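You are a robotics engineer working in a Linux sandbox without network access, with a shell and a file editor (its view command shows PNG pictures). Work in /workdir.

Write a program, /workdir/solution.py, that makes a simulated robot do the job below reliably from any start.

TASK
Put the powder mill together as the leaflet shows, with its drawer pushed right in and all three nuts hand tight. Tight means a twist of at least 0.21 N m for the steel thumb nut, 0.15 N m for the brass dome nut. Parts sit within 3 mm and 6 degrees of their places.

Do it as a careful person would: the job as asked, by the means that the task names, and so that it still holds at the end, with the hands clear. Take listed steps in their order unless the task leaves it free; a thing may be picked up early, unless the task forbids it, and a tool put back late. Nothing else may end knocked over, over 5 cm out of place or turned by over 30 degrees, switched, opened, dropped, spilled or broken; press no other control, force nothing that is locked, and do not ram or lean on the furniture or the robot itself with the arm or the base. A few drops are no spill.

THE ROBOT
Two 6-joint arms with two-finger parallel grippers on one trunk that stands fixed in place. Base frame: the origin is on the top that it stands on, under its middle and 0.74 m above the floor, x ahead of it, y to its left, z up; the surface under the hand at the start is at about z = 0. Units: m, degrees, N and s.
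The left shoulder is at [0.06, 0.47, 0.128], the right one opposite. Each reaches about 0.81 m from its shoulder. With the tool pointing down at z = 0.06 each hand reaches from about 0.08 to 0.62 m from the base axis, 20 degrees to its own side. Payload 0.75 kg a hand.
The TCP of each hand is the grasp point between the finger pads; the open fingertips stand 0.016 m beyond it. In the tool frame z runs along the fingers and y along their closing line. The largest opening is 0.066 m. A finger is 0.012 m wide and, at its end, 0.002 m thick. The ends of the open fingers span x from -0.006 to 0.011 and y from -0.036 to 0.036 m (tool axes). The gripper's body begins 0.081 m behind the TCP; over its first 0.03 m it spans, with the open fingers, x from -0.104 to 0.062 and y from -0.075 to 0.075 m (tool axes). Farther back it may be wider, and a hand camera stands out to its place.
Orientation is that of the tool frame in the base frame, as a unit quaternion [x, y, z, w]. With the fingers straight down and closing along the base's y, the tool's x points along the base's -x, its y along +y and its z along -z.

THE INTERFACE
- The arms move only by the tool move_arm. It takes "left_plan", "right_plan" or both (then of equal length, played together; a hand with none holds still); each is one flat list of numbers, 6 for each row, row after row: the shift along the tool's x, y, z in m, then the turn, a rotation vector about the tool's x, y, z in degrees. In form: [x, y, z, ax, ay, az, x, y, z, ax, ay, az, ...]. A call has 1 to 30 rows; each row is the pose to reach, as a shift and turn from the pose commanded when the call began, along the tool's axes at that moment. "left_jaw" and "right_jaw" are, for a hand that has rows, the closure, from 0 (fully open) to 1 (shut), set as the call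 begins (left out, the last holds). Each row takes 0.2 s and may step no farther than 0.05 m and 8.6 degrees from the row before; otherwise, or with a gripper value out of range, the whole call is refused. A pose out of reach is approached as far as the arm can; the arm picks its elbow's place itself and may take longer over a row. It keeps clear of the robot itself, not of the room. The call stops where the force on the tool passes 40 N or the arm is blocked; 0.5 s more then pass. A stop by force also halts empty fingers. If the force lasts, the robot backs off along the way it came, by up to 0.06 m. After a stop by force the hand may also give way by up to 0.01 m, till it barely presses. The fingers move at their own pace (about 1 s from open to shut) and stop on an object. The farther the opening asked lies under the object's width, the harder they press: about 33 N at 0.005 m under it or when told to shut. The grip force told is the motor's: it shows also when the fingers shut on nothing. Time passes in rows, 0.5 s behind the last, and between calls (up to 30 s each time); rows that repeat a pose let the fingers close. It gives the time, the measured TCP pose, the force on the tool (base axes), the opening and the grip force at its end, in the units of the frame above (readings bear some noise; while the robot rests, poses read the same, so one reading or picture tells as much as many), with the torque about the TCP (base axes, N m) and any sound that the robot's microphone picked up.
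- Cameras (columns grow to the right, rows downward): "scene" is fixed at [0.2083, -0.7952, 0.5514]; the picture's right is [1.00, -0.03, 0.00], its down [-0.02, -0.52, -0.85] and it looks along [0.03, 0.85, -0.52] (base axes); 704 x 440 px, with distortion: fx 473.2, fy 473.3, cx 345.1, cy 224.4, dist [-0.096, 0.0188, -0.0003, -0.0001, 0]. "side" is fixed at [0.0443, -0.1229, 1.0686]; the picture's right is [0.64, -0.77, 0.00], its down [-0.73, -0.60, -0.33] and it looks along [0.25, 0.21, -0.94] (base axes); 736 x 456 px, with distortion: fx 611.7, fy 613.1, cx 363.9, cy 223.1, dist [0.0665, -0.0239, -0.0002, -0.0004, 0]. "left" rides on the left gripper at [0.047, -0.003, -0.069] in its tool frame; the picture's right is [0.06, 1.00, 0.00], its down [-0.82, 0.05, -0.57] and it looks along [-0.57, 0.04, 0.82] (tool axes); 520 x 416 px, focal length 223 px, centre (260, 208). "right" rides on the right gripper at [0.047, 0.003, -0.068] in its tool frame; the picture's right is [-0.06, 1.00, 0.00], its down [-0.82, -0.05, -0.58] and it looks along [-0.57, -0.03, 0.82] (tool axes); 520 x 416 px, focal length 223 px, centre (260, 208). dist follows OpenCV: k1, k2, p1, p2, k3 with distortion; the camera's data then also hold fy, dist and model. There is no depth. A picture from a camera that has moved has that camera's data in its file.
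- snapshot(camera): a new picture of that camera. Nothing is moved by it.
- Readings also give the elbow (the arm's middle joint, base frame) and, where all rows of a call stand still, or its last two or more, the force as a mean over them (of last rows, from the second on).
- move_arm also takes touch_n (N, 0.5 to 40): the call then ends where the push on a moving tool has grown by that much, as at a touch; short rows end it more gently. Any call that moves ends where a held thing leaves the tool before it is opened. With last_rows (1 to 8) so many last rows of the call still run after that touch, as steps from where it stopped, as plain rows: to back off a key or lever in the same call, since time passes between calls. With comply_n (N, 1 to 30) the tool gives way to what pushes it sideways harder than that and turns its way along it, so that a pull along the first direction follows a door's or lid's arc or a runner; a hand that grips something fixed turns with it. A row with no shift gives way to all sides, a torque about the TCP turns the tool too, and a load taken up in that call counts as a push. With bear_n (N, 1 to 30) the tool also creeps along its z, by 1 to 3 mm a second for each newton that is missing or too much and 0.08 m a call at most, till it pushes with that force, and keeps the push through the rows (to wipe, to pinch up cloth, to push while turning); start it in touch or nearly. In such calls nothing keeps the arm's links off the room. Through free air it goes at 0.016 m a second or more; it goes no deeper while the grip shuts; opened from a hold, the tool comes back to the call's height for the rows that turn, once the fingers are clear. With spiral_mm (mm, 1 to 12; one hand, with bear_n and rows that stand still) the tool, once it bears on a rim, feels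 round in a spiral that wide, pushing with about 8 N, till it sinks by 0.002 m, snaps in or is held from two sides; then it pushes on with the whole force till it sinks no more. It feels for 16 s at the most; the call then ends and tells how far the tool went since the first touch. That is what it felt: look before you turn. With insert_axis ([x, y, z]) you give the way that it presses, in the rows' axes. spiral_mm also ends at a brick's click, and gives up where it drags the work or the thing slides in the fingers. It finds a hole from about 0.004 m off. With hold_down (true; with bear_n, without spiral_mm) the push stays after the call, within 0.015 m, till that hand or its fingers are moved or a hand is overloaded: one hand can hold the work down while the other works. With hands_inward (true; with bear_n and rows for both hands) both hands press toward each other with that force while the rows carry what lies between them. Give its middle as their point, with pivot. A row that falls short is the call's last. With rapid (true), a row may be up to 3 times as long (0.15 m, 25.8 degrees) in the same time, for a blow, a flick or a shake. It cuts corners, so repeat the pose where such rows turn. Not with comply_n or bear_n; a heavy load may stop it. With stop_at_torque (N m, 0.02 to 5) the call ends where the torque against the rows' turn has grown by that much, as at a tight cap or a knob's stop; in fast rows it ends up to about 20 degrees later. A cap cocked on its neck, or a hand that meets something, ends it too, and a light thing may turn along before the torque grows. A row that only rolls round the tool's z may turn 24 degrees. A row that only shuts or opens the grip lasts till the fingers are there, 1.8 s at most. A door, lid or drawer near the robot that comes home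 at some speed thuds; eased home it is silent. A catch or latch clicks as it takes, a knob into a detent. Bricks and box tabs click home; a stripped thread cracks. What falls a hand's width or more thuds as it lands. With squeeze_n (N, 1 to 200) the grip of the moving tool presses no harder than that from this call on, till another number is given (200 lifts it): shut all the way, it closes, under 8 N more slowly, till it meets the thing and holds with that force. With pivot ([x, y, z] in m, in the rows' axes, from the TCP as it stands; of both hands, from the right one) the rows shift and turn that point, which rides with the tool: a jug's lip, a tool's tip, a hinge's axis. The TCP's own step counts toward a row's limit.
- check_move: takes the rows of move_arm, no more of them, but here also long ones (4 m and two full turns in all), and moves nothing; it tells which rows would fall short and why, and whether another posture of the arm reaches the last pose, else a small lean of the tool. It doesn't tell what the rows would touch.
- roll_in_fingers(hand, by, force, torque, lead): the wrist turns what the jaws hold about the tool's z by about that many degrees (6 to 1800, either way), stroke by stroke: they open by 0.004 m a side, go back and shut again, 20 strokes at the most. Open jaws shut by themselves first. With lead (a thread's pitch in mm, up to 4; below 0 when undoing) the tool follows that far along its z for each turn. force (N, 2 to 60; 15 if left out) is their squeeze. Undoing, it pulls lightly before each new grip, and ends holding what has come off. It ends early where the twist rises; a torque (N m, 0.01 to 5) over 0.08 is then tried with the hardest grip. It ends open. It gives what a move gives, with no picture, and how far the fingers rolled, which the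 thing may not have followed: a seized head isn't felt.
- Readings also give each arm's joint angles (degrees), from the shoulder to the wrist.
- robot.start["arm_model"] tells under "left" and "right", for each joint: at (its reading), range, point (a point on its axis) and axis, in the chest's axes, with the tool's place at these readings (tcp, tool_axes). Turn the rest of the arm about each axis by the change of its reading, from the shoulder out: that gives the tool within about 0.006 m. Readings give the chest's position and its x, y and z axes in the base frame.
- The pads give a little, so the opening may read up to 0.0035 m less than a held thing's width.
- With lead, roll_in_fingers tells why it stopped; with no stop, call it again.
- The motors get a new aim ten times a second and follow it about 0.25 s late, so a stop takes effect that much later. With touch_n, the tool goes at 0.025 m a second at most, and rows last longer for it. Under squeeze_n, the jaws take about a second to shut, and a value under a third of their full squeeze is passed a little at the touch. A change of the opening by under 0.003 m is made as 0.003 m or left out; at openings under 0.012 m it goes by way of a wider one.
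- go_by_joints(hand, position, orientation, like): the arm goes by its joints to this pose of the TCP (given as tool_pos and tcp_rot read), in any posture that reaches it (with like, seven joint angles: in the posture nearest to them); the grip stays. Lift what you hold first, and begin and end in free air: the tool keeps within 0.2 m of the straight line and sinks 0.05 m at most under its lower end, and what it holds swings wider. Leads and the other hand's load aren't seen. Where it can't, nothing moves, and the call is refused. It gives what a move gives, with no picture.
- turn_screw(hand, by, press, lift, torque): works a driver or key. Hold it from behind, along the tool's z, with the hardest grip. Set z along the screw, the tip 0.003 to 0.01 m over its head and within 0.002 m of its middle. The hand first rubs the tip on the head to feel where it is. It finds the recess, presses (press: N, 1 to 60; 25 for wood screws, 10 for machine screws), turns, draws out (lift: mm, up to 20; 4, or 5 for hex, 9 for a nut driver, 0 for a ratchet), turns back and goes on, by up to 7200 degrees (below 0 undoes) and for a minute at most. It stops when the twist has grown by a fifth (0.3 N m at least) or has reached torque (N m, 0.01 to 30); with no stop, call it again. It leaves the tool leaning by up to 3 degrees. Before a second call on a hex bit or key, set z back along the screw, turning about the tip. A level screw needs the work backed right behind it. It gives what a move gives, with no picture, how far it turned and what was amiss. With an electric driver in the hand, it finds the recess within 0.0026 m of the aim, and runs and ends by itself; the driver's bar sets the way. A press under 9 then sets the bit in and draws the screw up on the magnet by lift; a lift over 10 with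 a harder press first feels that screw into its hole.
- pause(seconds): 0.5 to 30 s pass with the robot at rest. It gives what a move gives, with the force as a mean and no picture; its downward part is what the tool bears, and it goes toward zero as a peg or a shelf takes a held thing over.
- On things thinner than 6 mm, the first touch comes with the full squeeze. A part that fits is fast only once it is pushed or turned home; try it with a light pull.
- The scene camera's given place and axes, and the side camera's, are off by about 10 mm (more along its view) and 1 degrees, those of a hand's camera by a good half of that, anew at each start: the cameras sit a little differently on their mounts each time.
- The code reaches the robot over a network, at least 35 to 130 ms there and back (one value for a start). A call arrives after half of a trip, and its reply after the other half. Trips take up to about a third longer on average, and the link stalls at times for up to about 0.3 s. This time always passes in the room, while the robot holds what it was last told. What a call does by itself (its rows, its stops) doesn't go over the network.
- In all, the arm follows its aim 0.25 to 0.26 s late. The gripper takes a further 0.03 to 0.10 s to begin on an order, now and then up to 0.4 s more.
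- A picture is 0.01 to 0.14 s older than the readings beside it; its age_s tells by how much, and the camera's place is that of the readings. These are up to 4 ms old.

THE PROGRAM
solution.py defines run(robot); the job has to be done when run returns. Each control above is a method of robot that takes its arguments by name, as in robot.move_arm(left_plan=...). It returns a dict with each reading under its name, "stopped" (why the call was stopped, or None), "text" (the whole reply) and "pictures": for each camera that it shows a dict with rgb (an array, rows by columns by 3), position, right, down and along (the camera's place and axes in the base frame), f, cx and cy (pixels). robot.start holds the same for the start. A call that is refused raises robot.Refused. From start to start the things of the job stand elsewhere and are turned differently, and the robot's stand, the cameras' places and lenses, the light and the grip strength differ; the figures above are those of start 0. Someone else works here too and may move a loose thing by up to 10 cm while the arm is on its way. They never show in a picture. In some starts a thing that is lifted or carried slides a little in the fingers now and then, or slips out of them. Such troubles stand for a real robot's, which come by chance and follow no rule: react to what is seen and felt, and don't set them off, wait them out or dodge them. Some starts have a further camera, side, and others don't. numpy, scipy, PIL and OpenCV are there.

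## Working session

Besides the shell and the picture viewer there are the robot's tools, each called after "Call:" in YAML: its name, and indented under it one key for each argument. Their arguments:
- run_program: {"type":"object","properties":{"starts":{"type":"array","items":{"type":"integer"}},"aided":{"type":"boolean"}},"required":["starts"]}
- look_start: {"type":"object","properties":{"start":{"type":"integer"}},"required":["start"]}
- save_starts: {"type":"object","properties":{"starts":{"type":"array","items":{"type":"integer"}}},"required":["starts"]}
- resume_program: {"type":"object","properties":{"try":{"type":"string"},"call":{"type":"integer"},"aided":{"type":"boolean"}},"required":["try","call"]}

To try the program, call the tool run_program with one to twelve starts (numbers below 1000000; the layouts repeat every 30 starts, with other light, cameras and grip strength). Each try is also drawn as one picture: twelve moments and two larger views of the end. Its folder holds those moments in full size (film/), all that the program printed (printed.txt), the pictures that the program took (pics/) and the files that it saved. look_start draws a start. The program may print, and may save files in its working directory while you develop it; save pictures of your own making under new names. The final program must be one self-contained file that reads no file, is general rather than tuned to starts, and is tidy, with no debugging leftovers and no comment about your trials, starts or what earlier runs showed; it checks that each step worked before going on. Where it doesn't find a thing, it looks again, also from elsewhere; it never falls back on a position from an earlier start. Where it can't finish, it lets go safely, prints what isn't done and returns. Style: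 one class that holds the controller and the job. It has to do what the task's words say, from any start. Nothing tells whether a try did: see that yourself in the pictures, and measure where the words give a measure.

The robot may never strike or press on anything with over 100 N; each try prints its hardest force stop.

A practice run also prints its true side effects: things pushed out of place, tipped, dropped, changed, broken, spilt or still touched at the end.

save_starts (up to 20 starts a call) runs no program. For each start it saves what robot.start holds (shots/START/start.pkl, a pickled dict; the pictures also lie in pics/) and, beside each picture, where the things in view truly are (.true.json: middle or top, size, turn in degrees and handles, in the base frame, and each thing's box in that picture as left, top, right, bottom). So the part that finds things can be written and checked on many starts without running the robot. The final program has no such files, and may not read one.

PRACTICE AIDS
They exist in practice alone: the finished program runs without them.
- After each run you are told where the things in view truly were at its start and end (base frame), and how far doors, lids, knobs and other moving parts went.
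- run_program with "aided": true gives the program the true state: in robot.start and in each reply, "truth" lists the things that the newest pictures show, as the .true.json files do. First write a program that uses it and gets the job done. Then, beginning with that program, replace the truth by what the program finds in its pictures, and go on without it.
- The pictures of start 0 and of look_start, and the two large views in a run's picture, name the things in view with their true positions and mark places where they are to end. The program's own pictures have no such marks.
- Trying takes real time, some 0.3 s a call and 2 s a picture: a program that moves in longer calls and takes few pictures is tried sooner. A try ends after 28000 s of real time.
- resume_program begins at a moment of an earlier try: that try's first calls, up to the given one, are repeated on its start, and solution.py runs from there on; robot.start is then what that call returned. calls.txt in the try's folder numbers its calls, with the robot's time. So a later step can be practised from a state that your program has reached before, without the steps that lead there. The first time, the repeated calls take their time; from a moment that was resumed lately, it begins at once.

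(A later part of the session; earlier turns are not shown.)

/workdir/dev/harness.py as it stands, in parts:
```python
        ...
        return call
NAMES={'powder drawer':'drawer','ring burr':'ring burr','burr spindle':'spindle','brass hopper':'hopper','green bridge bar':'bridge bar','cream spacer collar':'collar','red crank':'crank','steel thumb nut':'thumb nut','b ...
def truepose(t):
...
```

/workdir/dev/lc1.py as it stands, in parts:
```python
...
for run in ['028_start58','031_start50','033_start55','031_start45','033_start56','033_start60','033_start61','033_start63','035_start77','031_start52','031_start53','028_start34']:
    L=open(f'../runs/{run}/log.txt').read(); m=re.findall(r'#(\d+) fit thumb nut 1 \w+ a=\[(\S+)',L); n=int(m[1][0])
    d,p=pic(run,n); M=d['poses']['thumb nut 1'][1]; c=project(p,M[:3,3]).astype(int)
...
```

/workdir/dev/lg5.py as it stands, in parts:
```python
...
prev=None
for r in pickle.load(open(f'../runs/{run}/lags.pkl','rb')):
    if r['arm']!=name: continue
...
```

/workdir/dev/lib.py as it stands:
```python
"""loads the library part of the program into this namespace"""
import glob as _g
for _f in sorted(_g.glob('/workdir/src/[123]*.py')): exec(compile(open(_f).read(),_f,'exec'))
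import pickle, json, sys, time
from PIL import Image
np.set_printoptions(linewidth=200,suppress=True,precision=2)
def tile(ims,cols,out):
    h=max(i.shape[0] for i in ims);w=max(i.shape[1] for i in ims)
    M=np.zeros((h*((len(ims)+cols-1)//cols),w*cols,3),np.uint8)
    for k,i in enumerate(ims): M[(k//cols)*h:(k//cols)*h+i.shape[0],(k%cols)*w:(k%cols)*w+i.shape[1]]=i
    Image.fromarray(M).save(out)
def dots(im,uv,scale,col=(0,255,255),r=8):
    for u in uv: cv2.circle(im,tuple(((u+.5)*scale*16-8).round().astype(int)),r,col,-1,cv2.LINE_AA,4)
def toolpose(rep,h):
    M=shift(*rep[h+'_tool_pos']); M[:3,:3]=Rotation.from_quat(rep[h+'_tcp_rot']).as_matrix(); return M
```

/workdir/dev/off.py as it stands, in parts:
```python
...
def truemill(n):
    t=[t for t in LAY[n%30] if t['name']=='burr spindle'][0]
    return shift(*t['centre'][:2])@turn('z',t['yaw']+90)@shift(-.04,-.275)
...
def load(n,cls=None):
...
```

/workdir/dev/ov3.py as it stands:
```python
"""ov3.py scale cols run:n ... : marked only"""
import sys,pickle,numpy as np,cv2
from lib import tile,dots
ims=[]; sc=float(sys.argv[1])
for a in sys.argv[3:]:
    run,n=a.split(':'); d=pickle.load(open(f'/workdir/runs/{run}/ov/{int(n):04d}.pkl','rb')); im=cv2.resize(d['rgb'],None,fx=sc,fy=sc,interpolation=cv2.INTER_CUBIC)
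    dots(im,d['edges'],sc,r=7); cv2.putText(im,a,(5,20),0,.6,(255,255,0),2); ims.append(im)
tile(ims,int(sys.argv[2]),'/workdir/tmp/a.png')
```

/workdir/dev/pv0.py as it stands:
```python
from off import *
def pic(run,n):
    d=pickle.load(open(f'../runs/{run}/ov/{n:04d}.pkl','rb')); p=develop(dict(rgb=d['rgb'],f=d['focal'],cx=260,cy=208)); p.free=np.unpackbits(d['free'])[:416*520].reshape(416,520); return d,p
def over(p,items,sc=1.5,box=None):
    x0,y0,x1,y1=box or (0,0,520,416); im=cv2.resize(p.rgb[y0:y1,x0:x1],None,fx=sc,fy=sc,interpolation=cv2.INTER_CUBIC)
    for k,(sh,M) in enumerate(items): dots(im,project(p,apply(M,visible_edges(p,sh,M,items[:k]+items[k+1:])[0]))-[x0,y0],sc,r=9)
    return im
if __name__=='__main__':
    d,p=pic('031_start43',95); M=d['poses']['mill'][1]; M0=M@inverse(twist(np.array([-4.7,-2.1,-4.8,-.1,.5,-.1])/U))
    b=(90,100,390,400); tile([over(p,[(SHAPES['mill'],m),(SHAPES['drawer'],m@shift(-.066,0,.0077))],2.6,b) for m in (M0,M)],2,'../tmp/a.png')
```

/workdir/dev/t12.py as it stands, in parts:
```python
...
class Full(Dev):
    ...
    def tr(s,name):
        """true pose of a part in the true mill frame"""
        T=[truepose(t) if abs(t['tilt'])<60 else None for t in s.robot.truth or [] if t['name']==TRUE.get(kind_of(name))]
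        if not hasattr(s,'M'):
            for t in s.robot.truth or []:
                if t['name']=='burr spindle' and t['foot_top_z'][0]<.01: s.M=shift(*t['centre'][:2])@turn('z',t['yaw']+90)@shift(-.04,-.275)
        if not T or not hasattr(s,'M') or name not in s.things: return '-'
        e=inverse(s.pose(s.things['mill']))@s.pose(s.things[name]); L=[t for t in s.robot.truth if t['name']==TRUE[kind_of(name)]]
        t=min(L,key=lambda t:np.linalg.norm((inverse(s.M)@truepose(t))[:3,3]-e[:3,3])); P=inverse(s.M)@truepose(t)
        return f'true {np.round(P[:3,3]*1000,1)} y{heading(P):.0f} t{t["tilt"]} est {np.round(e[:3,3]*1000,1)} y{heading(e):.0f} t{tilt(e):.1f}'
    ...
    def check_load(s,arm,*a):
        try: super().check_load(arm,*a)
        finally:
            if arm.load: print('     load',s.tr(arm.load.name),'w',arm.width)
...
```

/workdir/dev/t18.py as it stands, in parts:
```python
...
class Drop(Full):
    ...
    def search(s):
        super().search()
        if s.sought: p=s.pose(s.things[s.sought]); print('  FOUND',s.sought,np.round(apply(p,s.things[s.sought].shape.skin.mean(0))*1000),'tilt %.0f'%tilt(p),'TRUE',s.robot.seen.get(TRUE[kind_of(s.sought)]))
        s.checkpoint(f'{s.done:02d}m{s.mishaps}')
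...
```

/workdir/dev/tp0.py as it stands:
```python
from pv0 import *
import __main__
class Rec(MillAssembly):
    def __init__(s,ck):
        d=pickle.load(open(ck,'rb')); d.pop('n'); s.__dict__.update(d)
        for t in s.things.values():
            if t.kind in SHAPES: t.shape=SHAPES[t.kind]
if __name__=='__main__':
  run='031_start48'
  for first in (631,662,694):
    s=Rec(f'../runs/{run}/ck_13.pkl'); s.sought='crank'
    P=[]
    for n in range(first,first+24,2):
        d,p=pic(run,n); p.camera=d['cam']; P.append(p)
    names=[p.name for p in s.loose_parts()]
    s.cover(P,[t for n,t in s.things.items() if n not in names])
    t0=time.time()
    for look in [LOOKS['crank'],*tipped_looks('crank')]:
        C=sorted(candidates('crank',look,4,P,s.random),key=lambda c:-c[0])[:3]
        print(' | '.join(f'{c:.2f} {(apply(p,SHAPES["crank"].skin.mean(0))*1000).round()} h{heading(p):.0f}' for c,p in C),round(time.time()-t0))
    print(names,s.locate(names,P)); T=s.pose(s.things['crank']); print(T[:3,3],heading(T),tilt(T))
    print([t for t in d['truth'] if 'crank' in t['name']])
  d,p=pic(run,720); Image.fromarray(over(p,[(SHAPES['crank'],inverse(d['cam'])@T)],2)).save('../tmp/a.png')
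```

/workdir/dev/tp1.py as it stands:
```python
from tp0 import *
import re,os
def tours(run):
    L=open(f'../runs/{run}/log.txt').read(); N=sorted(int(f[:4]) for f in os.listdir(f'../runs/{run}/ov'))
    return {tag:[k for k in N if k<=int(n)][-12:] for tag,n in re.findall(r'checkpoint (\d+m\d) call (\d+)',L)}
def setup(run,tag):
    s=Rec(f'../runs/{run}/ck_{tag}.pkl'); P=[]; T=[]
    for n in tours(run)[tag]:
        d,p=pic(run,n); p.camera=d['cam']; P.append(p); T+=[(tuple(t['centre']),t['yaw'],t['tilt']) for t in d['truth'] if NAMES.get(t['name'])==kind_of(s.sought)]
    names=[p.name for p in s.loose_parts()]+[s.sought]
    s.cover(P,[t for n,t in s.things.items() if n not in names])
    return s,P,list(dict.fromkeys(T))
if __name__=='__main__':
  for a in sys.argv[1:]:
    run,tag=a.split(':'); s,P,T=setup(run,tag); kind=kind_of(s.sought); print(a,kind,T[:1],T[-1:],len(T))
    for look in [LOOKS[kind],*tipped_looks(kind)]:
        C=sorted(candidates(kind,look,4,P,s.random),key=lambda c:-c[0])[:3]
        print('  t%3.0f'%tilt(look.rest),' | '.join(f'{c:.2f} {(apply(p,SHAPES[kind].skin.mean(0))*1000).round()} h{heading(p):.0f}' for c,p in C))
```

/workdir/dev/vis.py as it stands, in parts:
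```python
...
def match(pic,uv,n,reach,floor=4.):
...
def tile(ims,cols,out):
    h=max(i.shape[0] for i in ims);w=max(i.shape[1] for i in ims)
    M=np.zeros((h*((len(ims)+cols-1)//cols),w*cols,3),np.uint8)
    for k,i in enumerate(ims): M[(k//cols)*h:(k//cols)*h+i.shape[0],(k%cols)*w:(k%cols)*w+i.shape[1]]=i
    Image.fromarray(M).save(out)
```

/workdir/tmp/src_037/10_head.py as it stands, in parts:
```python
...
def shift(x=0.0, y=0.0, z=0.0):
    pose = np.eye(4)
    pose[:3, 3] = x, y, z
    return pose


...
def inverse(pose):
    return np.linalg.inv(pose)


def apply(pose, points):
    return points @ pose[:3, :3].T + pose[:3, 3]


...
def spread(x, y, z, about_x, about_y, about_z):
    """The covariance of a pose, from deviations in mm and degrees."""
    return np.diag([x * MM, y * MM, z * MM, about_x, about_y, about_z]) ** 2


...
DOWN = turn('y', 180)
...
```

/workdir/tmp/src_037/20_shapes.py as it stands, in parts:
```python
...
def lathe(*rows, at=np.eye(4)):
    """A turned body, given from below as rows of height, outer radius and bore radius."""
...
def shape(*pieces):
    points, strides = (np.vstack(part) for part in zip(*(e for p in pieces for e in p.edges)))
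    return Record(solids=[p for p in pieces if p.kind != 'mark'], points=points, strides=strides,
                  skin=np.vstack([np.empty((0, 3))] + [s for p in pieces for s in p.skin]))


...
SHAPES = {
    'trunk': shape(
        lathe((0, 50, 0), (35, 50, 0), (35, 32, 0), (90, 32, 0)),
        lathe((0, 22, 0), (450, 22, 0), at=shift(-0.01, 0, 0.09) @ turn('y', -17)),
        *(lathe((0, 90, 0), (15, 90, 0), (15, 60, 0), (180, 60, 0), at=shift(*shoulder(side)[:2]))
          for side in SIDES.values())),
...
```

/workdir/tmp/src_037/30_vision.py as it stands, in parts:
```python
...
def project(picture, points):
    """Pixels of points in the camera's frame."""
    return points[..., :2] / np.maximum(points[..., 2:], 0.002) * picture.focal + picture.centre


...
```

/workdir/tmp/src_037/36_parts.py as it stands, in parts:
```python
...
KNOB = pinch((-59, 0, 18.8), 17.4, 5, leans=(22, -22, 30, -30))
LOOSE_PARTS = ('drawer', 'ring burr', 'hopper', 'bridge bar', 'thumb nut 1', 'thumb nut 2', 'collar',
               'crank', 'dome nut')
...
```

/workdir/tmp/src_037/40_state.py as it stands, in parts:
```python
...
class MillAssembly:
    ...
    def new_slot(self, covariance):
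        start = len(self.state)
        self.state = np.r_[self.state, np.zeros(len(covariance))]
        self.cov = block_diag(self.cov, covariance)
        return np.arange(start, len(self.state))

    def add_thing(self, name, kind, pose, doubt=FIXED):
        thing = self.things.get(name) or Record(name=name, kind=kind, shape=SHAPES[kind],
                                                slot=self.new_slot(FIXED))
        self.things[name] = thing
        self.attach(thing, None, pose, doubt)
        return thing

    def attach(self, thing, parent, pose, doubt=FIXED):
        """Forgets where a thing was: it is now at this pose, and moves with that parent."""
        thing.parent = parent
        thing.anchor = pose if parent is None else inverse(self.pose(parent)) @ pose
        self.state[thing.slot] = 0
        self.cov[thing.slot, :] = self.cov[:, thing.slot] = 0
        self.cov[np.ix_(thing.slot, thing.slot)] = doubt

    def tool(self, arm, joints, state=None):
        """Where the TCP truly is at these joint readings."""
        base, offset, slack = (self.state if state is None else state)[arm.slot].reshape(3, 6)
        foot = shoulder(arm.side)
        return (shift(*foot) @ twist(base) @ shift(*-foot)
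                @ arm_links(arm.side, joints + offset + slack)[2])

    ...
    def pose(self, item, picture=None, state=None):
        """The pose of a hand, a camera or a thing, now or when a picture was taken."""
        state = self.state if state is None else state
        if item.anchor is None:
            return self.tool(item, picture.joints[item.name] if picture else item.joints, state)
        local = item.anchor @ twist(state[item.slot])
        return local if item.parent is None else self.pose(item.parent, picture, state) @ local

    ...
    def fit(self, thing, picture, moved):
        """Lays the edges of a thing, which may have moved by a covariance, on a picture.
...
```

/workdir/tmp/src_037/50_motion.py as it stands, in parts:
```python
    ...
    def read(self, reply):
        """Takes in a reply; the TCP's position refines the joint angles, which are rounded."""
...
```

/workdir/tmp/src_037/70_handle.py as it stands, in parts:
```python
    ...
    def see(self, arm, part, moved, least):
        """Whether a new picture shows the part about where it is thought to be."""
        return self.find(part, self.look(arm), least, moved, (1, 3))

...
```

View /workdir/tmp/a.png

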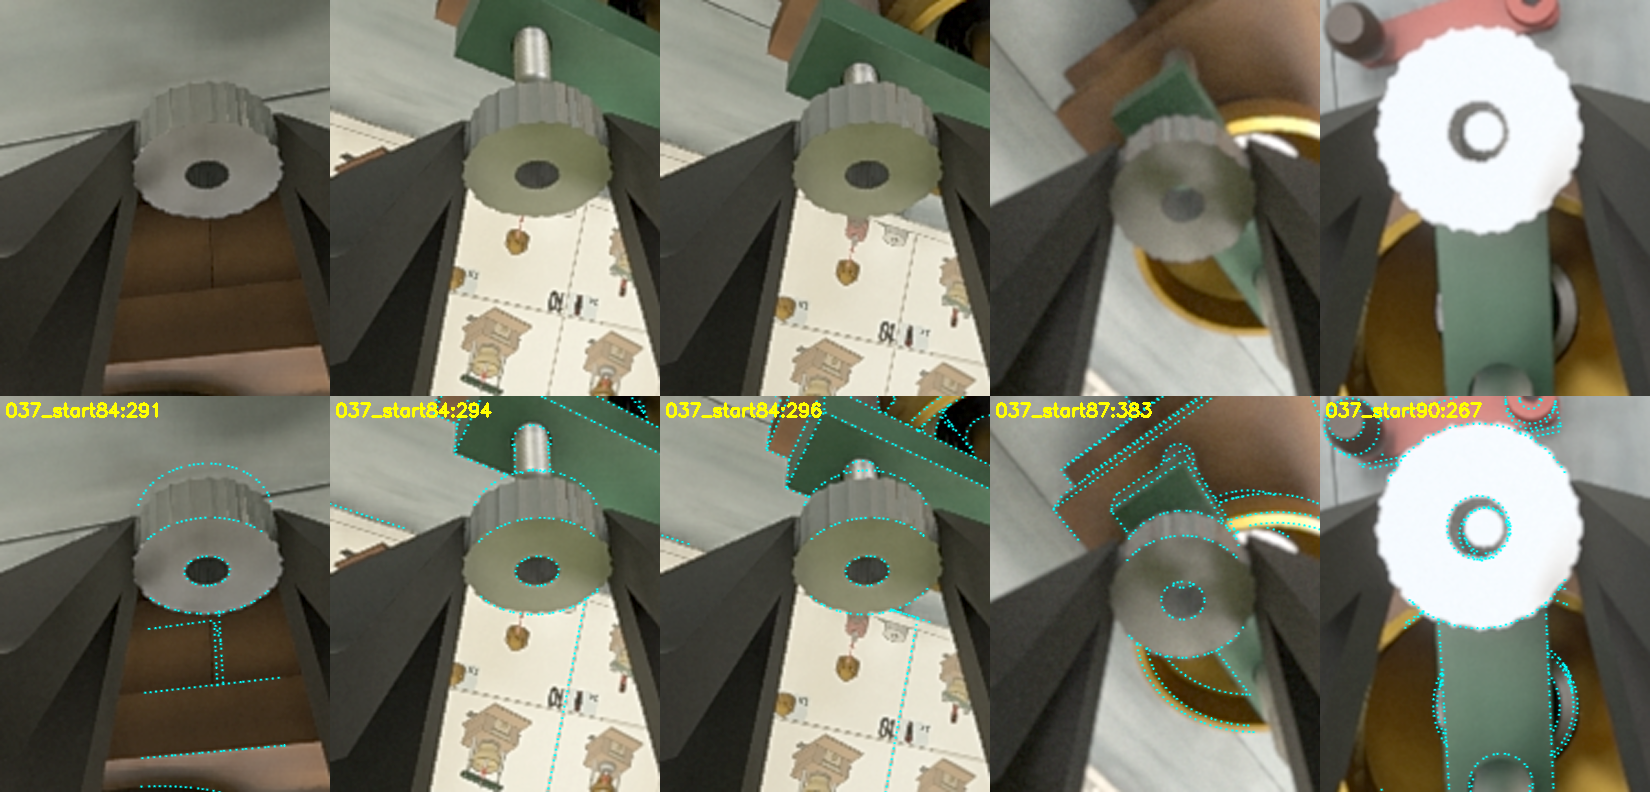

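```bash
cd /workdir/dev; cat > er0.py <<'EOF'
import re,glob,sys,numpy as np
np.set_printoptions(linewidth=200,suppress=True,precision=1)
def rows(first,last=999):
    for f in sorted(glob.glob('/workdir/runs/*/log.txt')):
        run=f.split('/')[-2]
        if not first<=int(run[:3])<=last: continue
        name=None
        for l in open(f):
            if l.startswith(' take '): name=re.match(r' take (.*) (left|right)',l)[1]; cur=None
            elif m:=re.search(r'#(\d+) fit',l): n=int(m[1])
            elif m:=re.search(r'load true \[(.*?)\] y\S+ t(\d+) est \[(.*?)\]',l): cur=(n,np.array(m[1].split(),float),np.array(m[3].split(),float),int(m[2]))
            elif 'press left' in l and name and cur:
                if cur[1][2]>45: yield (run,name,*cur)
                name=None
if __name__=='__main__':
    R={}
    for run,name,n,t,e,tl in rows(*map(int,sys.argv[1:])): R.setdefault(name.rstrip(' 12'),[]).append((e-t,run[:3]+':'+run[9:]+':'+str(n)))
    for k,v in R.items():
        E=np.array([a for a,b in v]); o=np.argsort(-np.linalg.norm(E-np.median(E,0),axis=1))[:4]
        print(f'{k:11s}',len(E),'mean',E.mean(0),'sd',E.std(0),*[f'{v[i][1]}{E[i]}' for i in o])
EOF
python er0.py 28
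```

```text
ring burr   55 mean [0.2 0.1 1.1] sd [1.6 0.5 0.8] 035:79:158[2.7 0.  0.5] 037:81:116[2.7 0.  0.5] 028:38:160[2.7 0.1 0.5] 033:64:151[ 1.7 -0.6  3. ]
spindle     50 mean [ 0.6 -0.4 -0.1] sd [1.8 1.1 0.8] 031:45:172[ 3.6 -3.8  1.5] 035:78:301[-3.2 -1.8  0.3] 033:55:182[-0.2 -3.   1.9] 035:77:289[-2.8 -0.5 -1.2]
hopper      48 mean [ 0.5 -0.1 -0.1] sd [1.6 0.6 0.6] 037:85:221[-2.6 -0.8 -1.1] 037:86:235[-2.4  0.6 -0.6] 033:59:202[-2.3  0.1 -0.7] 031:53:297[-2.1  0.5  0.3]
bridge bar  47 mean [ 0.3 -0.2  0.6] sd [1.6 0.6 0.7] 037:88:291[3.7 1.2 0. ] 035:79:567[ 3.  -0.9 -1.4] 037:86:268[-2.5  0.5  1.1] 028:40:333[2.9 0.  0.1]
thumb nut   93 mean [ 0.9 -0.5 -0. ] sd [ 1.8 10.8  2.1] 037:90:573[   0.9 -103.2   11.8] 033:55:490[-0.6  1.6 -7.4] 037:84:296[ 6.4  2.  -2.2] 037:87:349[0.6 0.8 4.5]
collar      34 mean [ 0.  -0.3  0.6] sd [1.6 0.5 0.7] 028:38:588[ 3.5 -0.4  1.8] 031:49:749[2.3 0.9 0.7] 033:56:478[-2.4  0.6  0. ] 035:79:666[ 2.4 -0.4  0.8]
crank       35 mean [ 0.2 -0.3  1.3] sd [1.7 1.1 0.9] 035:79:701[3.4 0.2 2.3] 033:57:675[3.1 0.8 1. ] 028:35:593[-1.6 -2.8  3.1] 028:58:616[3.1 0.3 0.7]
dome nut    33 mean [ 0.2 -0.3  1.2] sd [1.5 0.6 0.6] 028:38:659[ 2.9 -0.5  1.2] 028:58:646[2.7 0.  0.2] 035:79:768[ 2.6 -0.3  1.6] 028:40:712[2.5 0.2 1.4]
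```

```bash
cd /workdir/dev; cat > er1.py <<'EOF'
"""replays the filter for the thumb nuts from take to first press"""
from tp0 import *
import re,os
def cases():
    for f in sorted(_g.glob('/workdir/runs/03[1357]*/log.txt')):
        run=f.split('/')[-2]; L=open(f).read()
        for name,ck in (('thumb nut 1','08'),('thumb nut 2','09')):
            m=re.search(r'===== put in the '+name+r' # (\d+)\n(.*?)press left',L,re.S)
            if not m or '!!' in m[2] or m[2].count(' take ')!=1 or name not in m[2].split('\n')[0]: continue
            N=[int(n) for n in re.findall(r'#(\d+) fit thumb',m[2])]
            if float(re.findall(r'load true \[(.*?)\]',m[2])[-1].split()[2])>100: yield run,name,ck,N,m[2]
import glob as _g
def replay(run,name,ck,N,text,prep=None):
    s=Rec(f'../runs/{run}/ck_{ck}.pkl'); part=s.things[name]; lags=pickle.load(open(f'../runs/{run}/lags.pkl','rb')); out=[]
    if prep: prep(s)
    for k,n in enumerate(N):
        d,p=pic(run,n); arm=p.arm=[a for a in s.arms if a.name==d['arm']][0]
        if k==2:
            arm.joints=[l for l in lags if l['n']<n-1][-1]['j1']; tool=s.pose(arm); lying=s.pose(part); across=apply(inverse(tool)@lying,np.array([0,0,.007]))[1]
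            s.attach(part,arm,tool@shift(y=-across)@inverse(tool)@lying,spread(.8,.8,.8,1.5,1.5,0)); arm.load=part; arm.watcher=None
        arm.joints=d['joints']; p.joints={a.name:a.joints for a in s.arms}; p.width=d['width']
        s.snapshot=lambda a:None; s.as_picture=lambda a,b:p; s.mask_hands=lambda p:None
        if k==0: s.attach(part,None,s.pose(part))
        if k<2: s.see(arm,part,(3,.5)[k]**2*spread(1,1,0,0,0,0),.25)
        else: s.check_load(arm)
    e=(inverse(s.pose(s.things['mill']))@s.pose(part))[:3,3]
    M=truemill(int(run[9:])); T=[t for t in d['truth'] if t['name']=='steel thumb nut' and t['centre'][2]>.1]
    sp=[t['centre'][:2] for n in N for t in pic0(run,n) if t['name'] in('burr spindle','ring burr')]; M[:2,3]=np.mean(sp,0)
    return min([(e+[0,0,.007]-apply(inverse(M),np.array(t['centre'])))*1000 for t in T],key=np.linalg.norm)
def pic0(run,n): return pickle.load(open(f'../runs/{run}/ov/{n:04d}.pkl','rb'))['truth']
def join(s,names):
    mill=s.things['mill']; sh=mill.shape
    for n in names:
        t=s.things[n]; P=inverse(s.pose(mill))@s.pose(t)
        sh=Record(solids=sh.solids,skin=sh.skin,points=np.vstack([sh.points,apply(P,t.shape.points)]),strides=np.vstack([sh.strides,t.shape.strides@P[:3,:3].T]))
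    mill.shape=sh
if __name__=='__main__':
    C=list(cases())
    for v in sys.argv[1:]:
        if 'n' in v: SHAPES['thumb nut']=shape(lathe((0,7.5,6.5),(float(os.environ.get('H',4)),13.8,4.3),(14,13.8,4.3)))
        prep=lambda s:join(s,['bridge bar']*('b' in v)+['hopper']*('h' in v))
        E=np.array([replay(*c,prep) for c in C]); o=np.argsort(-np.linalg.norm(E,axis=1))[:6]
        print(v,len(E),'mean',E.mean(0),'sd',E.std(0),*[f'{C[i][0][9:]}:{C[i][3][-1]}{E[i].round(1)}' for i in o],flush=True)
EOF
(OMP_NUM_THREADS=1 python er1.py o nb > ../tmp/o2.txt &) ; time OMP_NUM_THREADS=1 python er1.py n nbh; sleep 5; cat ../tmp/o2.txt
```

```text
n 69 mean [-0.25 -1.8   0.79] sd [ 0.6  12.57  1.77] 90:573[  -1.7 -105.3   14.1] 87:349[-1.3  0.8  2.9] 55:429[-0.4 -1.2  1.9] 91:344[-0.4 -1.1  1.9] 80:298[-1.  -0.4  1.7] 56:277[ 0.8 -0.3  1.7]
nbh 69 mean [-0.37 -1.65  0.88] sd [ 0.6  12.56  1.8 ] 90:573[  -1.9 -105.1   14.5] 87:349[-1.5  0.7  3.1] 79:607[-0.3  0.2  3.4] 62:462[-0.3 -0.3  2.7] 56:277[ 0.9 -0.2  2. ] 62:409[1.3 0.5 1.6]
o 69 mean [ 0.72 -0.86 -0.73] sd [ 1.08 12.48  2.13] 90:573[   0.6 -103.5   11.7] 84:296[ 4.   2.  -3.5] 62:462[ 3.5  0.8 -2.9] 48:336[ 1.8  2.2 -3.2] 53:401[ 0.1  1.9 -3.7] 89:304[ 1.7  2.9 -1.9]
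nb 69 mean [-0.25 -1.83  0.81] sd [ 0.61 12.54  1.76] 90:573[  -1.7 -105.1   14.2] 87:349[-1.4  0.5  3.5] 91:344[-0.4 -1.1  1.9] 47:385[ 0.1 -0.8  1.9] 79:631[ 1.  -0.2  1.7] 63:326[-0.5  1.6 -1. ]
real	1m33.461s
user	1m29.938s
sys	0m2.127s
```

```bash
cd /workdir/dev; sed -i 's/C=list(cases())/C=[c for c in cases() if c[3][-1]!=573]/' er1.py; (H=3 OMP_NUM_THREADS=1 python er1.py n > ../tmp/o2.txt &) ; H=3.5 OMP_NUM_THREADS=1 python er1.py n;  cat ../tmp/o2.txt; (H=4 OMP_NUM_THREADS=1 python er1.py n > ../tmp/o2.txt &) ; H=2.5 OMP_NUM_THREADS=1 python er1.py n; sleep 3; cat ../tmp/o2.txt; cd ../runs; sed -n '/#448 put/,/checkpoint 09/p' 037_start90/log.txt | grep -v 'settle\|fit mill' | cut -c1-150 | head -30; echo;  sed -n '/#423 put/,/checkpoint 10/p' 037_start84/log.txt | grep  'take\|let go' | cut -c1-150
```

```text
n 68 mean [-0.05 -0.18  0.24] sd [0.72 0.78 1.01] 85:288[-0.5 -4.  -3.6] 62:462[ 3.3  0.8 -2.7] 87:349[-1.2  0.8  2.8] 91:344[-0.5 -1.1  2.2] 55:429[-0.8 -1.2  1.9] 53:401[-0.6  0.  -1.9]
n 68 mean [0.06 0.03 0.06] sd [0.65 0.64 0.93] 87:349[-1.3  0.8  2.8] 47:385[-0.4 -0.7  2.4] 53:401[-0.4  0.5 -2.4] 91:344[-0.4 -1.1  2.1] 62:409[0.3 1.9 0.4] 56:277[ 0.9 -0.6  1.6]
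n 68 mean [ 0.24  0.14 -0.23] sd [0.82 0.85 1.2 ] 85:288[-0.5 -4.1 -3.5] 62:462[ 3.4  0.8 -2.8] 87:349[-1.3  0.9  2.8] 53:401[-0.2  0.9 -2.8] 84:296[ 2.   0.9 -1.8] 47:385[-0.4 -0.8  2.3]
n 68 mean [-0.23 -0.27  0.6 ] sd [0.58 0.64 0.72] 87:349[-1.3  0.8  2.9] 55:429[-0.4 -1.2  1.9] 91:344[-0.4 -1.1  1.9] 80:298[-1.  -0.4  1.7] 56:277[ 0.8 -0.3  1.7] 79:631[ 0.9 -0.2  1.6]
!! #448 put in the thumb nut 1: the thumb nut 1 does not go down
put in the thumb nut 1: the thumb nut 1 does not go down
  #452 fit thumb nut 1 True a=[0.87] d=[ 0.2  0.  -0.   0.2 -1.1  0. ]
     load true [  0.2  50.8 156. ] y135 t0 est [  0.7  51.3 161. ] y-90 t0.8 w 0.0265
  #455 fit thumb nut 1 True a=[0.6 0.6 0.6] d=[ 0.  -0.  -0.3  0.  -0.1  0. ]
     load true [-140.5 -340.4   23. ] y-93 t1 est [-139.2 -339.1   24.1] y42 t0.3 w 0.0265
  #457 fit thumb nut 1 True a=[0.6  0.61 0.61] d=[-0.1 -0.  -0.1  0.   0.3  0. ]
     load true [-141.5 -340.3   16. ] y-93 t1 est [-140.4 -340.1   16.6] y42 t0.2 w 0.0265
  press left -0.8 F [-6.1, -6.8, 20.7] off [ 0.3 -0.1 -0.8 -0.2  1.1  0.4]
  #464 fit thumb nut 1 True a=[0.81] d=[-0.1 -0.   0.3 -0.  -0.3  0. ]
     load true [-140.5 -340.4    0. ] y-92 t0 est [-140.1 -339.6   -0.6] y43 t0.9 w 0.0265
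  let go thumb nut 1 w 0.0265
 located thumb nut 1[ 228. -229.] thumb nut 2[ 220. -320.] collar[ 321. -355.] crank[352. 146.] dome nut[ 350. -274.] missing []
 take thumb nut 1 right pinch [0. 0. 7.] cost 1.5+0.7+2.7
  #492 fit thumb nut 1 True a=[0.79] d=[-1.1 -0.9 -0.2  0.  -0.  -0. ]
  #494 fit thumb nut 1 True a=[0.76] d=[-0.3  0.1  0.1  0.  -0.   0. ]
  taken w 0.0269 true [-129.6 -247.8    0. ] y-25 t0 est [-128.6 -246.6    0. ] y-123 t0.0
  #498 fit thumb nut 1 True a=[0.56 0.56 0.53] d=[ 0.4  0.2  0.2  0.7 -0.2 -0. ]
     load true [-127.5 -245.9   30. ] y-25 t1 est [-126.9 -245.1   30.7] y-123 t0.7 w 0.0269
  #499 move_arm {'stopped': 'stopped in row 4 (right hand): the held thing left the tool; the commanded pose is now the measured one'}
  let go thumb nut 1 w 0.0
!! #499 put in the thumb nut 1: the thumb nut 1 slipped out of the fingers
put in the thumb nut 1: the thumb nut 1 slipped out of the fingers
 located thumb nut 1[ 262. -206.] thumb nut 2[ 220. -321.] collar[ 321. -355.] crank[352. 146.] dome nut[ 350. -274.] missing []
 take thumb nut 1 right pinch [0. 0. 7.] cost 1.5+0.9+2.7
  #529 fit thumb nut 1 True a=[0.91] d=[-1.4 -0.8 -2.2  0.1 -0.   0. ]
  #531 fit thumb nut 1 True a=[0.81] d=[-0.4  0.4 -0.9  0.1 -0.   0. ]
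  taken w 0.0265 true [ -91.4 -226.8    0. ] y178 t180 est [ -91.3 -225.8    0. ] y-168 t0.0
  #535 fit thumb nut 1 True a=[0.63 0.64 0.69] d=[-0.4  0.  -0.5 -0.1 -1.3  0. ]
     load true [ -90.3 -224.9   30. ] y178 t180 est [ -89.3 -224.    29.2] y-168 t1.2 w 0.0265

  let go thumb nut 2 w 0.0264
 take thumb nut 2 right pinch [0. 0. 7.] cost 0.0+0.8+2.0
  taken w 0.0264 true [  32.4 -286.2    0. ] y-148 t0 est [  35.6 -286.1   -0. ] y-10 t0.0
  let go thumb nut 2 w 0.0264
```

```bash
cd /workdir/dev; grep -n 'fit thumb nut 2' ../runs/033_start55/log.txt | awk '{print $2}' | tr '\n' ' '; cat > lc2.py <<'EOF'
from pv0 import *
ims=[]
for a in sys.argv[1:]:
    run,n,k=a.split(':'); d,p=pic(run,int(n)); M=d['poses']['thumb nut '+k][1]; c=project(p,apply(M,np.array([0,0,.008]))).astype(int)
    b=(c[0]-50,c[1]-50,c[0]+50,c[1]+50); im=cv2.resize(p.rgb[b[1]:b[3],b[0]:b[2]],None,fx=3,fy=3,interpolation=cv2.INTER_CUBIC); ims.append((255*(im/255)**.8).astype(np.uint8))
tile(ims,5,'../tmp/a.png')
EOF
python lc2.py 037_start90:529:1 037_start90:535:1 $(grep 'fit thumb nut 2' ../runs/033_start55/log.txt | awk '{n=substr($1,2)+0; if(n>447&&c++<4&&c!=2) print "033_start55:" n ":2"}')
```

```text
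#439 #442 #446 #478 #480 #484 #486 #490 #495 #497 #503 #507 #509 #512 #517 #520 #662 
```

View /workdir/tmp/a.png

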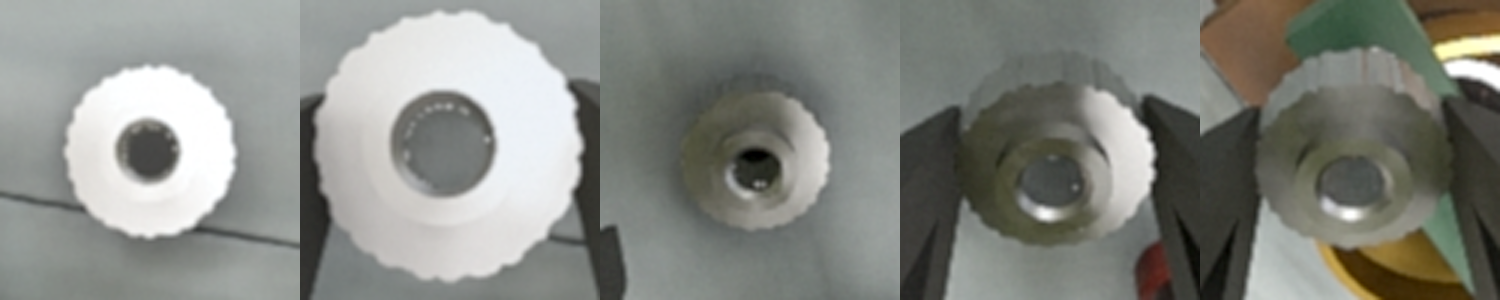

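```bash
cd /workdir/dev; cat > er2.py <<'EOF'
from er1 import *
def allcases():
    for f in sorted(_g.glob('/workdir/runs/03[1357]*/log.txt')):
        run=f.split('/')[-2]; L=open(f).read()
        for m in re.finditer(r' take (thumb nut \d).*?\n(.*?)(taken|!!)',L,re.S):
            for k,n in enumerate(re.findall(r'#(\d+) fit thumb',m[2])): yield run,m[1],int(n),k
class S(MillAssembly):
    def __init__(s,d,p):
        s.random=np.random.default_rng(0); s.state=np.zeros(0); s.cov=np.zeros((0,0)); s.things={}
        p.arm=Record(camera=Record(parent=None,anchor=d['cam'],slot=s.new_slot(spread(1,1,1.2,.2,.2,.2))))
V={'a':((0,7.3,5.2),(4.2,13.8,4.3),(14,13.8,4.3)),'b':((0,5.3,5.2),(4.2,13.8,4.3),(14,13.8,4.3)),'c':((0,7.3,5.2),(1.1,9,4.2),(4.2,13.8,4.2),(14,13.8,4.2)),'d':((0,5.3,5.2),(1.1,7.5,4.2),(4.2,13.8,4.2),(14,13.8,4.2))}
C=list(allcases())
for v in sys.argv[1:]:
    SHAPES['thumb nut']=shape(lathe(*V[v])); R={}
    for run,name,n,k in C:
        d,p=pic(run,n); P=d['cam']@d['poses'][name][1]
        T=[t for t in d['truth'] if t['name']=='steel thumb nut' and np.linalg.norm(t['centre'][:2]-P[:2,3])<.015]
        if not T or 20<T[0]['tilt']<160: continue
        s=S(d,p); A=[s.fit(s.add_thing('n','thumb nut',P@F),p,spread(1.5,1.5,0,0,0,0)).agreement for F in (np.eye(4),shift(z=.014)@DOWN)]
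        R.setdefault((T[0]['tilt']>90,k),[]).append(A[1]-A[0])
    for k in sorted(R): print(v,k,len(R[k]),np.array(R[k]) if k[0] else np.sort(R[k])[::-1][:10],flush=True)
EOF
(OMP_NUM_THREADS=1 python er2.py a b > ../tmp/o2.txt &) ; OMP_NUM_THREADS=1 python er2.py c d; sleep 3; cat ../tmp/o2.txt
```

```text
Traceback (most recent call last):
  File "/workdir/dev/er2.py", line 12, in <module>
    C=list(allcases())
  File "/workdir/dev/er2.py", line 3, in allcases
    for f in sorted(_g.glob('/workdir/runs/03[1357]*/log.txt')):
                    ^^
NameError: name '_g' is not defined
Traceback (most recent call last):
  File "/workdir/dev/er2.py", line 12, in <module>
    C=list(allcases())
  File "/workdir/dev/er2.py", line 3, in allcases
    for f in sorted(_g.glob('/workdir/runs/03[1357]*/log.txt')):
                    ^^
NameError: name '_g' is not defined
```

```bash
cd /workdir/dev; sed -i '1a import glob as _g' er2.py; (OMP_NUM_THREADS=1 python er2.py a b > ../tmp/o2.txt &) ; OMP_NUM_THREADS=1 python er2.py c d; sleep 3; cat ../tmp/o2.txt
```

```text
c (False, 0) 85 [-0.1  -0.12 -0.14 -0.14 -0.15 -0.15 -0.15 -0.15 -0.16 -0.16]
c (False, 1) 85 [-0.1  -0.13 -0.13 -0.13 -0.14 -0.15 -0.15 -0.16 -0.16 -0.17]
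c (True, 0) 6 [-0.04 -0.05 -0.04 -0.05 -0.01 -0.04]
c (True, 1) 4 [-0.03  0.01  0.01  0.02]
d (False, 0) 85 [-0.01 -0.03 -0.03 -0.03 -0.04 -0.04 -0.04 -0.04 -0.04 -0.04]
d (False, 1) 85 [-0.02 -0.04 -0.05 -0.06 -0.06 -0.06 -0.06 -0.07 -0.07 -0.07]
d (True, 0) 6 [ 0.03 -0.   -0.   -0.01  0.02  0.01]
d (True, 1) 4 [0.09 0.04 0.03 0.04]
a (False, 0) 85 [-0.17 -0.18 -0.18 -0.18 -0.18 -0.18 -0.19 -0.19 -0.19 -0.2 ]
a (False, 1) 85 [-0.14 -0.16 -0.16 -0.16 -0.17 -0.18 -0.18 -0.18 -0.18 -0.18]
a (True, 0) 6 [-0.09 -0.11 -0.08 -0.1  -0.03 -0.1 ]
a (True, 1) 4 [-0.04 -0.02 -0.01 -0.02]
b (False, 0) 85 [-0.05 -0.06 -0.07 -0.07 -0.08 -0.08 -0.08 -0.08 -0.08 -0.08]
b (False, 1) 85 [-0.07 -0.08 -0.08 -0.09 -0.09 -0.09 -0.1  -0.1  -0.1  -0.1 ]
b (True, 0) 6 [-0.01 -0.05 -0.06 -0.05 -0.01 -0.05]
b (True, 1) 4 [ 0.05 -0.01  0.   -0.01]
```

```bash
cd /workdir/dev; sed -e 's/(taken|!!)/(load true|!!)/' -e 's/: yield run,m\[1\],int(n),k/:\n                if k==2: yield run,m[1],int(n),k/' -e 's/spread(1.5,1.5,0,0,0,0)/spread(.8,.8,.8,1.5,1.5,0)/' er2.py > er3.py; (OMP_NUM_THREADS=1 python er3.py a b > ../tmp/o2.txt &) ; OMP_NUM_THREADS=1 python er3.py c d; sleep 3; cat ../tmp/o2.txt
```

```text
c (False, 2) 84 [-0.14 -0.16 -0.17 -0.17 -0.17 -0.17 -0.18 -0.18 -0.18 -0.2 ]
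c (True, 2) 3 [-0.07  0.11 -0.1 ]
d (False, 2) 84 [-0.02 -0.07 -0.08 -0.1  -0.1  -0.11 -0.11 -0.11 -0.11 -0.11]
d (True, 2) 3 [0.02 0.15 0.07]
a (False, 2) 84 [-0.12 -0.13 -0.16 -0.17 -0.17 -0.18 -0.19 -0.19 -0.19 -0.2 ]
a (True, 2) 3 [-0.1   0.11 -0.15]
b (False, 2) 84 [-0.05 -0.06 -0.07 -0.08 -0.08 -0.08 -0.09 -0.09 -0.1  -0.1 ]
b (True, 2) 3 [0.05 0.12 0.09]
```

```bash
cd /workdir/runs; python - <<'EOF'
import re,glob,numpy as np
np.set_printoptions(linewidth=200,suppress=True,precision=1)
A=[]
for f in sorted(glob.glob('03[1357]_start*/log.txt')):
    m=re.search(r'===== push the drawer in(.*?)(=====|$)',open(f).read(),re.S)
    P=re.findall(r'press left (\S+) F \[(.*?),',m[1]); c=re.findall(r'CONFIRM drawer true \[(.*?)\]',m[1]); r=re.findall(r'CONFIRM ring burr true \[(.*?)\]',open(f).read())
    if c and r: A.append((float(P[0][0]),float(P[0][1]),len(P),float(c[-1].split()[0])-float(r[-1].split()[0])))
A=np.array(sorted(A)); print(A.T)
EOF
sed -n '/#180 put/,$p' 037_start81/log.txt | grep -E 'located|take|fit hopper' | cut -c1-110 | head -20; grep -B6 '#180 put' 037_start81/log.txt | cut -c1-150; cd ../dev; python ov3.py 1 2 037_start81:212 037_start81:334
```

```text
[[ -2.3  -1.5  -1.5  -1.3  -0.7  -0.7  -0.6  -0.6  -0.6  -0.6  -0.5  -0.5  -0.5  -0.5  -0.4  -0.4  -0.3  -0.3  -0.2  -0.2  -0.1   0.    0.1   0.1   0.2   0.2   0.2   0.2   0.3   0.4   0.5   0.5
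    0.6   0.8   1.2   1.6   2.    2.4   2.4   2.5   3.1  37.3]
 [-18.8 -20.1 -18.  -21.  -24.7  -8.6 -18.6 -18.5 -12.2 -10.5 -20.7 -16.1 -15.1 -11.  -10.9 -10.1 -20.7 -12.8 -14.1 -12.9 -13.6 -11.7 -20.5  -5.  -12.9 -11.7  -6.4   0.  -12.3  -9.6 -15.5 -13.8
  -13.5  -4.1  -3.5  -7.1 -10.8  -9.5  -6.4  -8.4  -9.   -4.9]
 [  1.    1.    1.    1.    1.    1.    1.    1.    1.    1.    1.    1.    1.    1.    1.    1.    1.    1.    1.    1.    1.    1.    1.    1.    1.    1.    1.    1.    1.    1.    1.    1.
    1.    1.    1.    1.    1.    1.    1.    1.    2.    2. ]
 [ -8.7  -8.5  -9.6  -8.8 -10.4  -8.3  -9.4  -9.7  -8.3  -9.3  -8.6  -9.3  -9.3  -8.5  -8.3  -8.5  -8.8  -8.3  -8.3  -8.3  -9.4  -9.3  -9.4  -8.3  -9.3  -9.3  -9.3  -9.3  -9.4  -9.3  -9.3  -8.3
   -8.3  -8.4  -9.3  -8.9  -8.5  -8.3  -9.   -8.6  -8.4  -8.4]]
 located hopper[530. -29.] bridge bar[ 363. -347.] thumb nut 1[ 421. -129.] thumb nut 2[ 295. -153.] collar[10
 take hopper right pinch [ 0.  41.4 46. ] cost 2.5+1.9+2.0
  #212 fit hopper False a=[0.22 0.22] d=[ 0.  0. -0.  0. -0.  0.]
 located hopper[545. -55.] bridge bar[ 364. -347.] thumb nut 1[ 296. -152.] thumb nut 2[ 421. -129.] collar[10
 take hopper right pinch [ 0.  41.4 46. ] cost 2.5+1.6+2.0
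  #243 fit hopper False a=[0.24 0.29] d=[ 0.  0.  0.  0. -0. -0.]
 located hopper[541. -38.] bridge bar[ 363. -347.] thumb nut 1[ 295. -153.] thumb nut 2[ 421. -129.] collar[10
 take hopper right pinch [ 0.  41.4 46. ] cost 2.4+2.2+2.6
  #273 fit hopper False a=[0.25 0.25] d=[ 0. -0.  0. -0. -0.  0.]
 located hopper[545. -56.] bridge bar[ 363. -347.] thumb nut 1[ 296. -153.] thumb nut 2[ 421. -129.] collar[10
 take hopper right pinch [ 0.  41.4 46. ] cost 3.2+1.6+2.0
  #304 fit hopper False a=[0.19 0.2 ] d=[-0. -0.  0.  0.  0. -0.]
 located hopper[540. -35.] bridge bar[ 364. -347.] thumb nut 1[ 295. -153.] thumb nut 2[ 421. -129.] collar[10
 take hopper right pinch [ 0.  41.4 46. ] cost 2.7+2.1+2.6
  #334 fit hopper True a=[0.26 0.27] d=[ 2.6  1.1  1.1 -1.2 -2.7 -0.1]
  #336 fit hopper True a=[0.16 0.17] d=[ 0.4  0.  -0.3 -0.2  0.1  0.1]
    settle 1 err [-0.2 -0.8 -1.3] rot 0.1 elbow 87
  taken w 0.0048 true [110.2 -15.7   0. ] y92 t1 est [114.3 -10.1   0. ] y-117 t0.0
  #179 fit hopper True a=[0.78] d=[ 4.9  0.4  0.2 -0.9  0.8  0.1]
     load true [109.3 -17.8  23. ] y92 t0 est [111.6 -16.3  22.9] y-117 t0.7 w 0.0044
  #180 move_arm {'stopped': 'stopped in row 5 (right hand): the held thing left the tool; the commanded pose is now the measured one'}
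  let go hopper w 0.0
!! #180 put in the hopper: the hopper slipped out of the fingers
```

View /workdir/tmp/a.png

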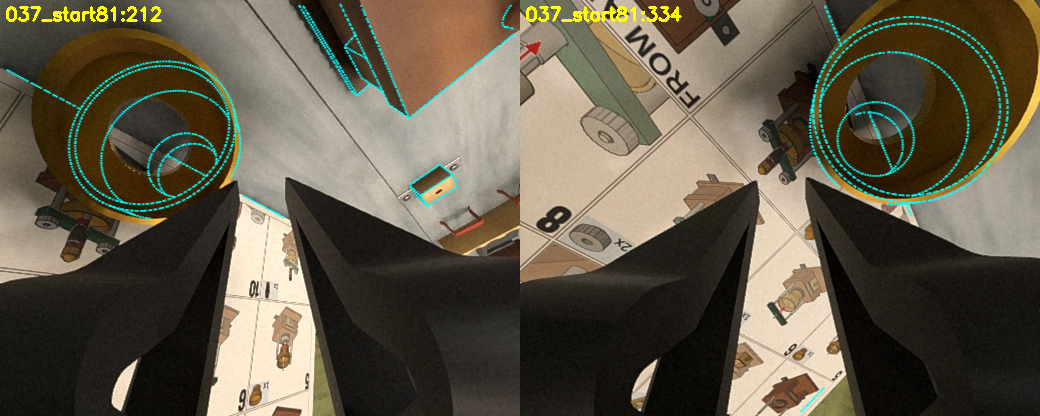

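```bash
cd /workdir/dev; python tp1.py 037_start81:06 2>&1 | tail -1; python - <<'EOF'
import pickle
d=pickle.load(open('/workdir/runs/037_start81/ov/0212.pkl','rb')); print([t for t in d['truth'] if 'hopper' in t['name']])
EOF
```

```text
KeyError: '06'
[{'name': 'brass hopper', 'centre': [0.507, -0.058, 0.037], 'size': [0.086, 0.086, 0.054], 'yaw': 73.0, 'tilt': 31, 'foot_top_z': [-0.017, 0.091]}]
```

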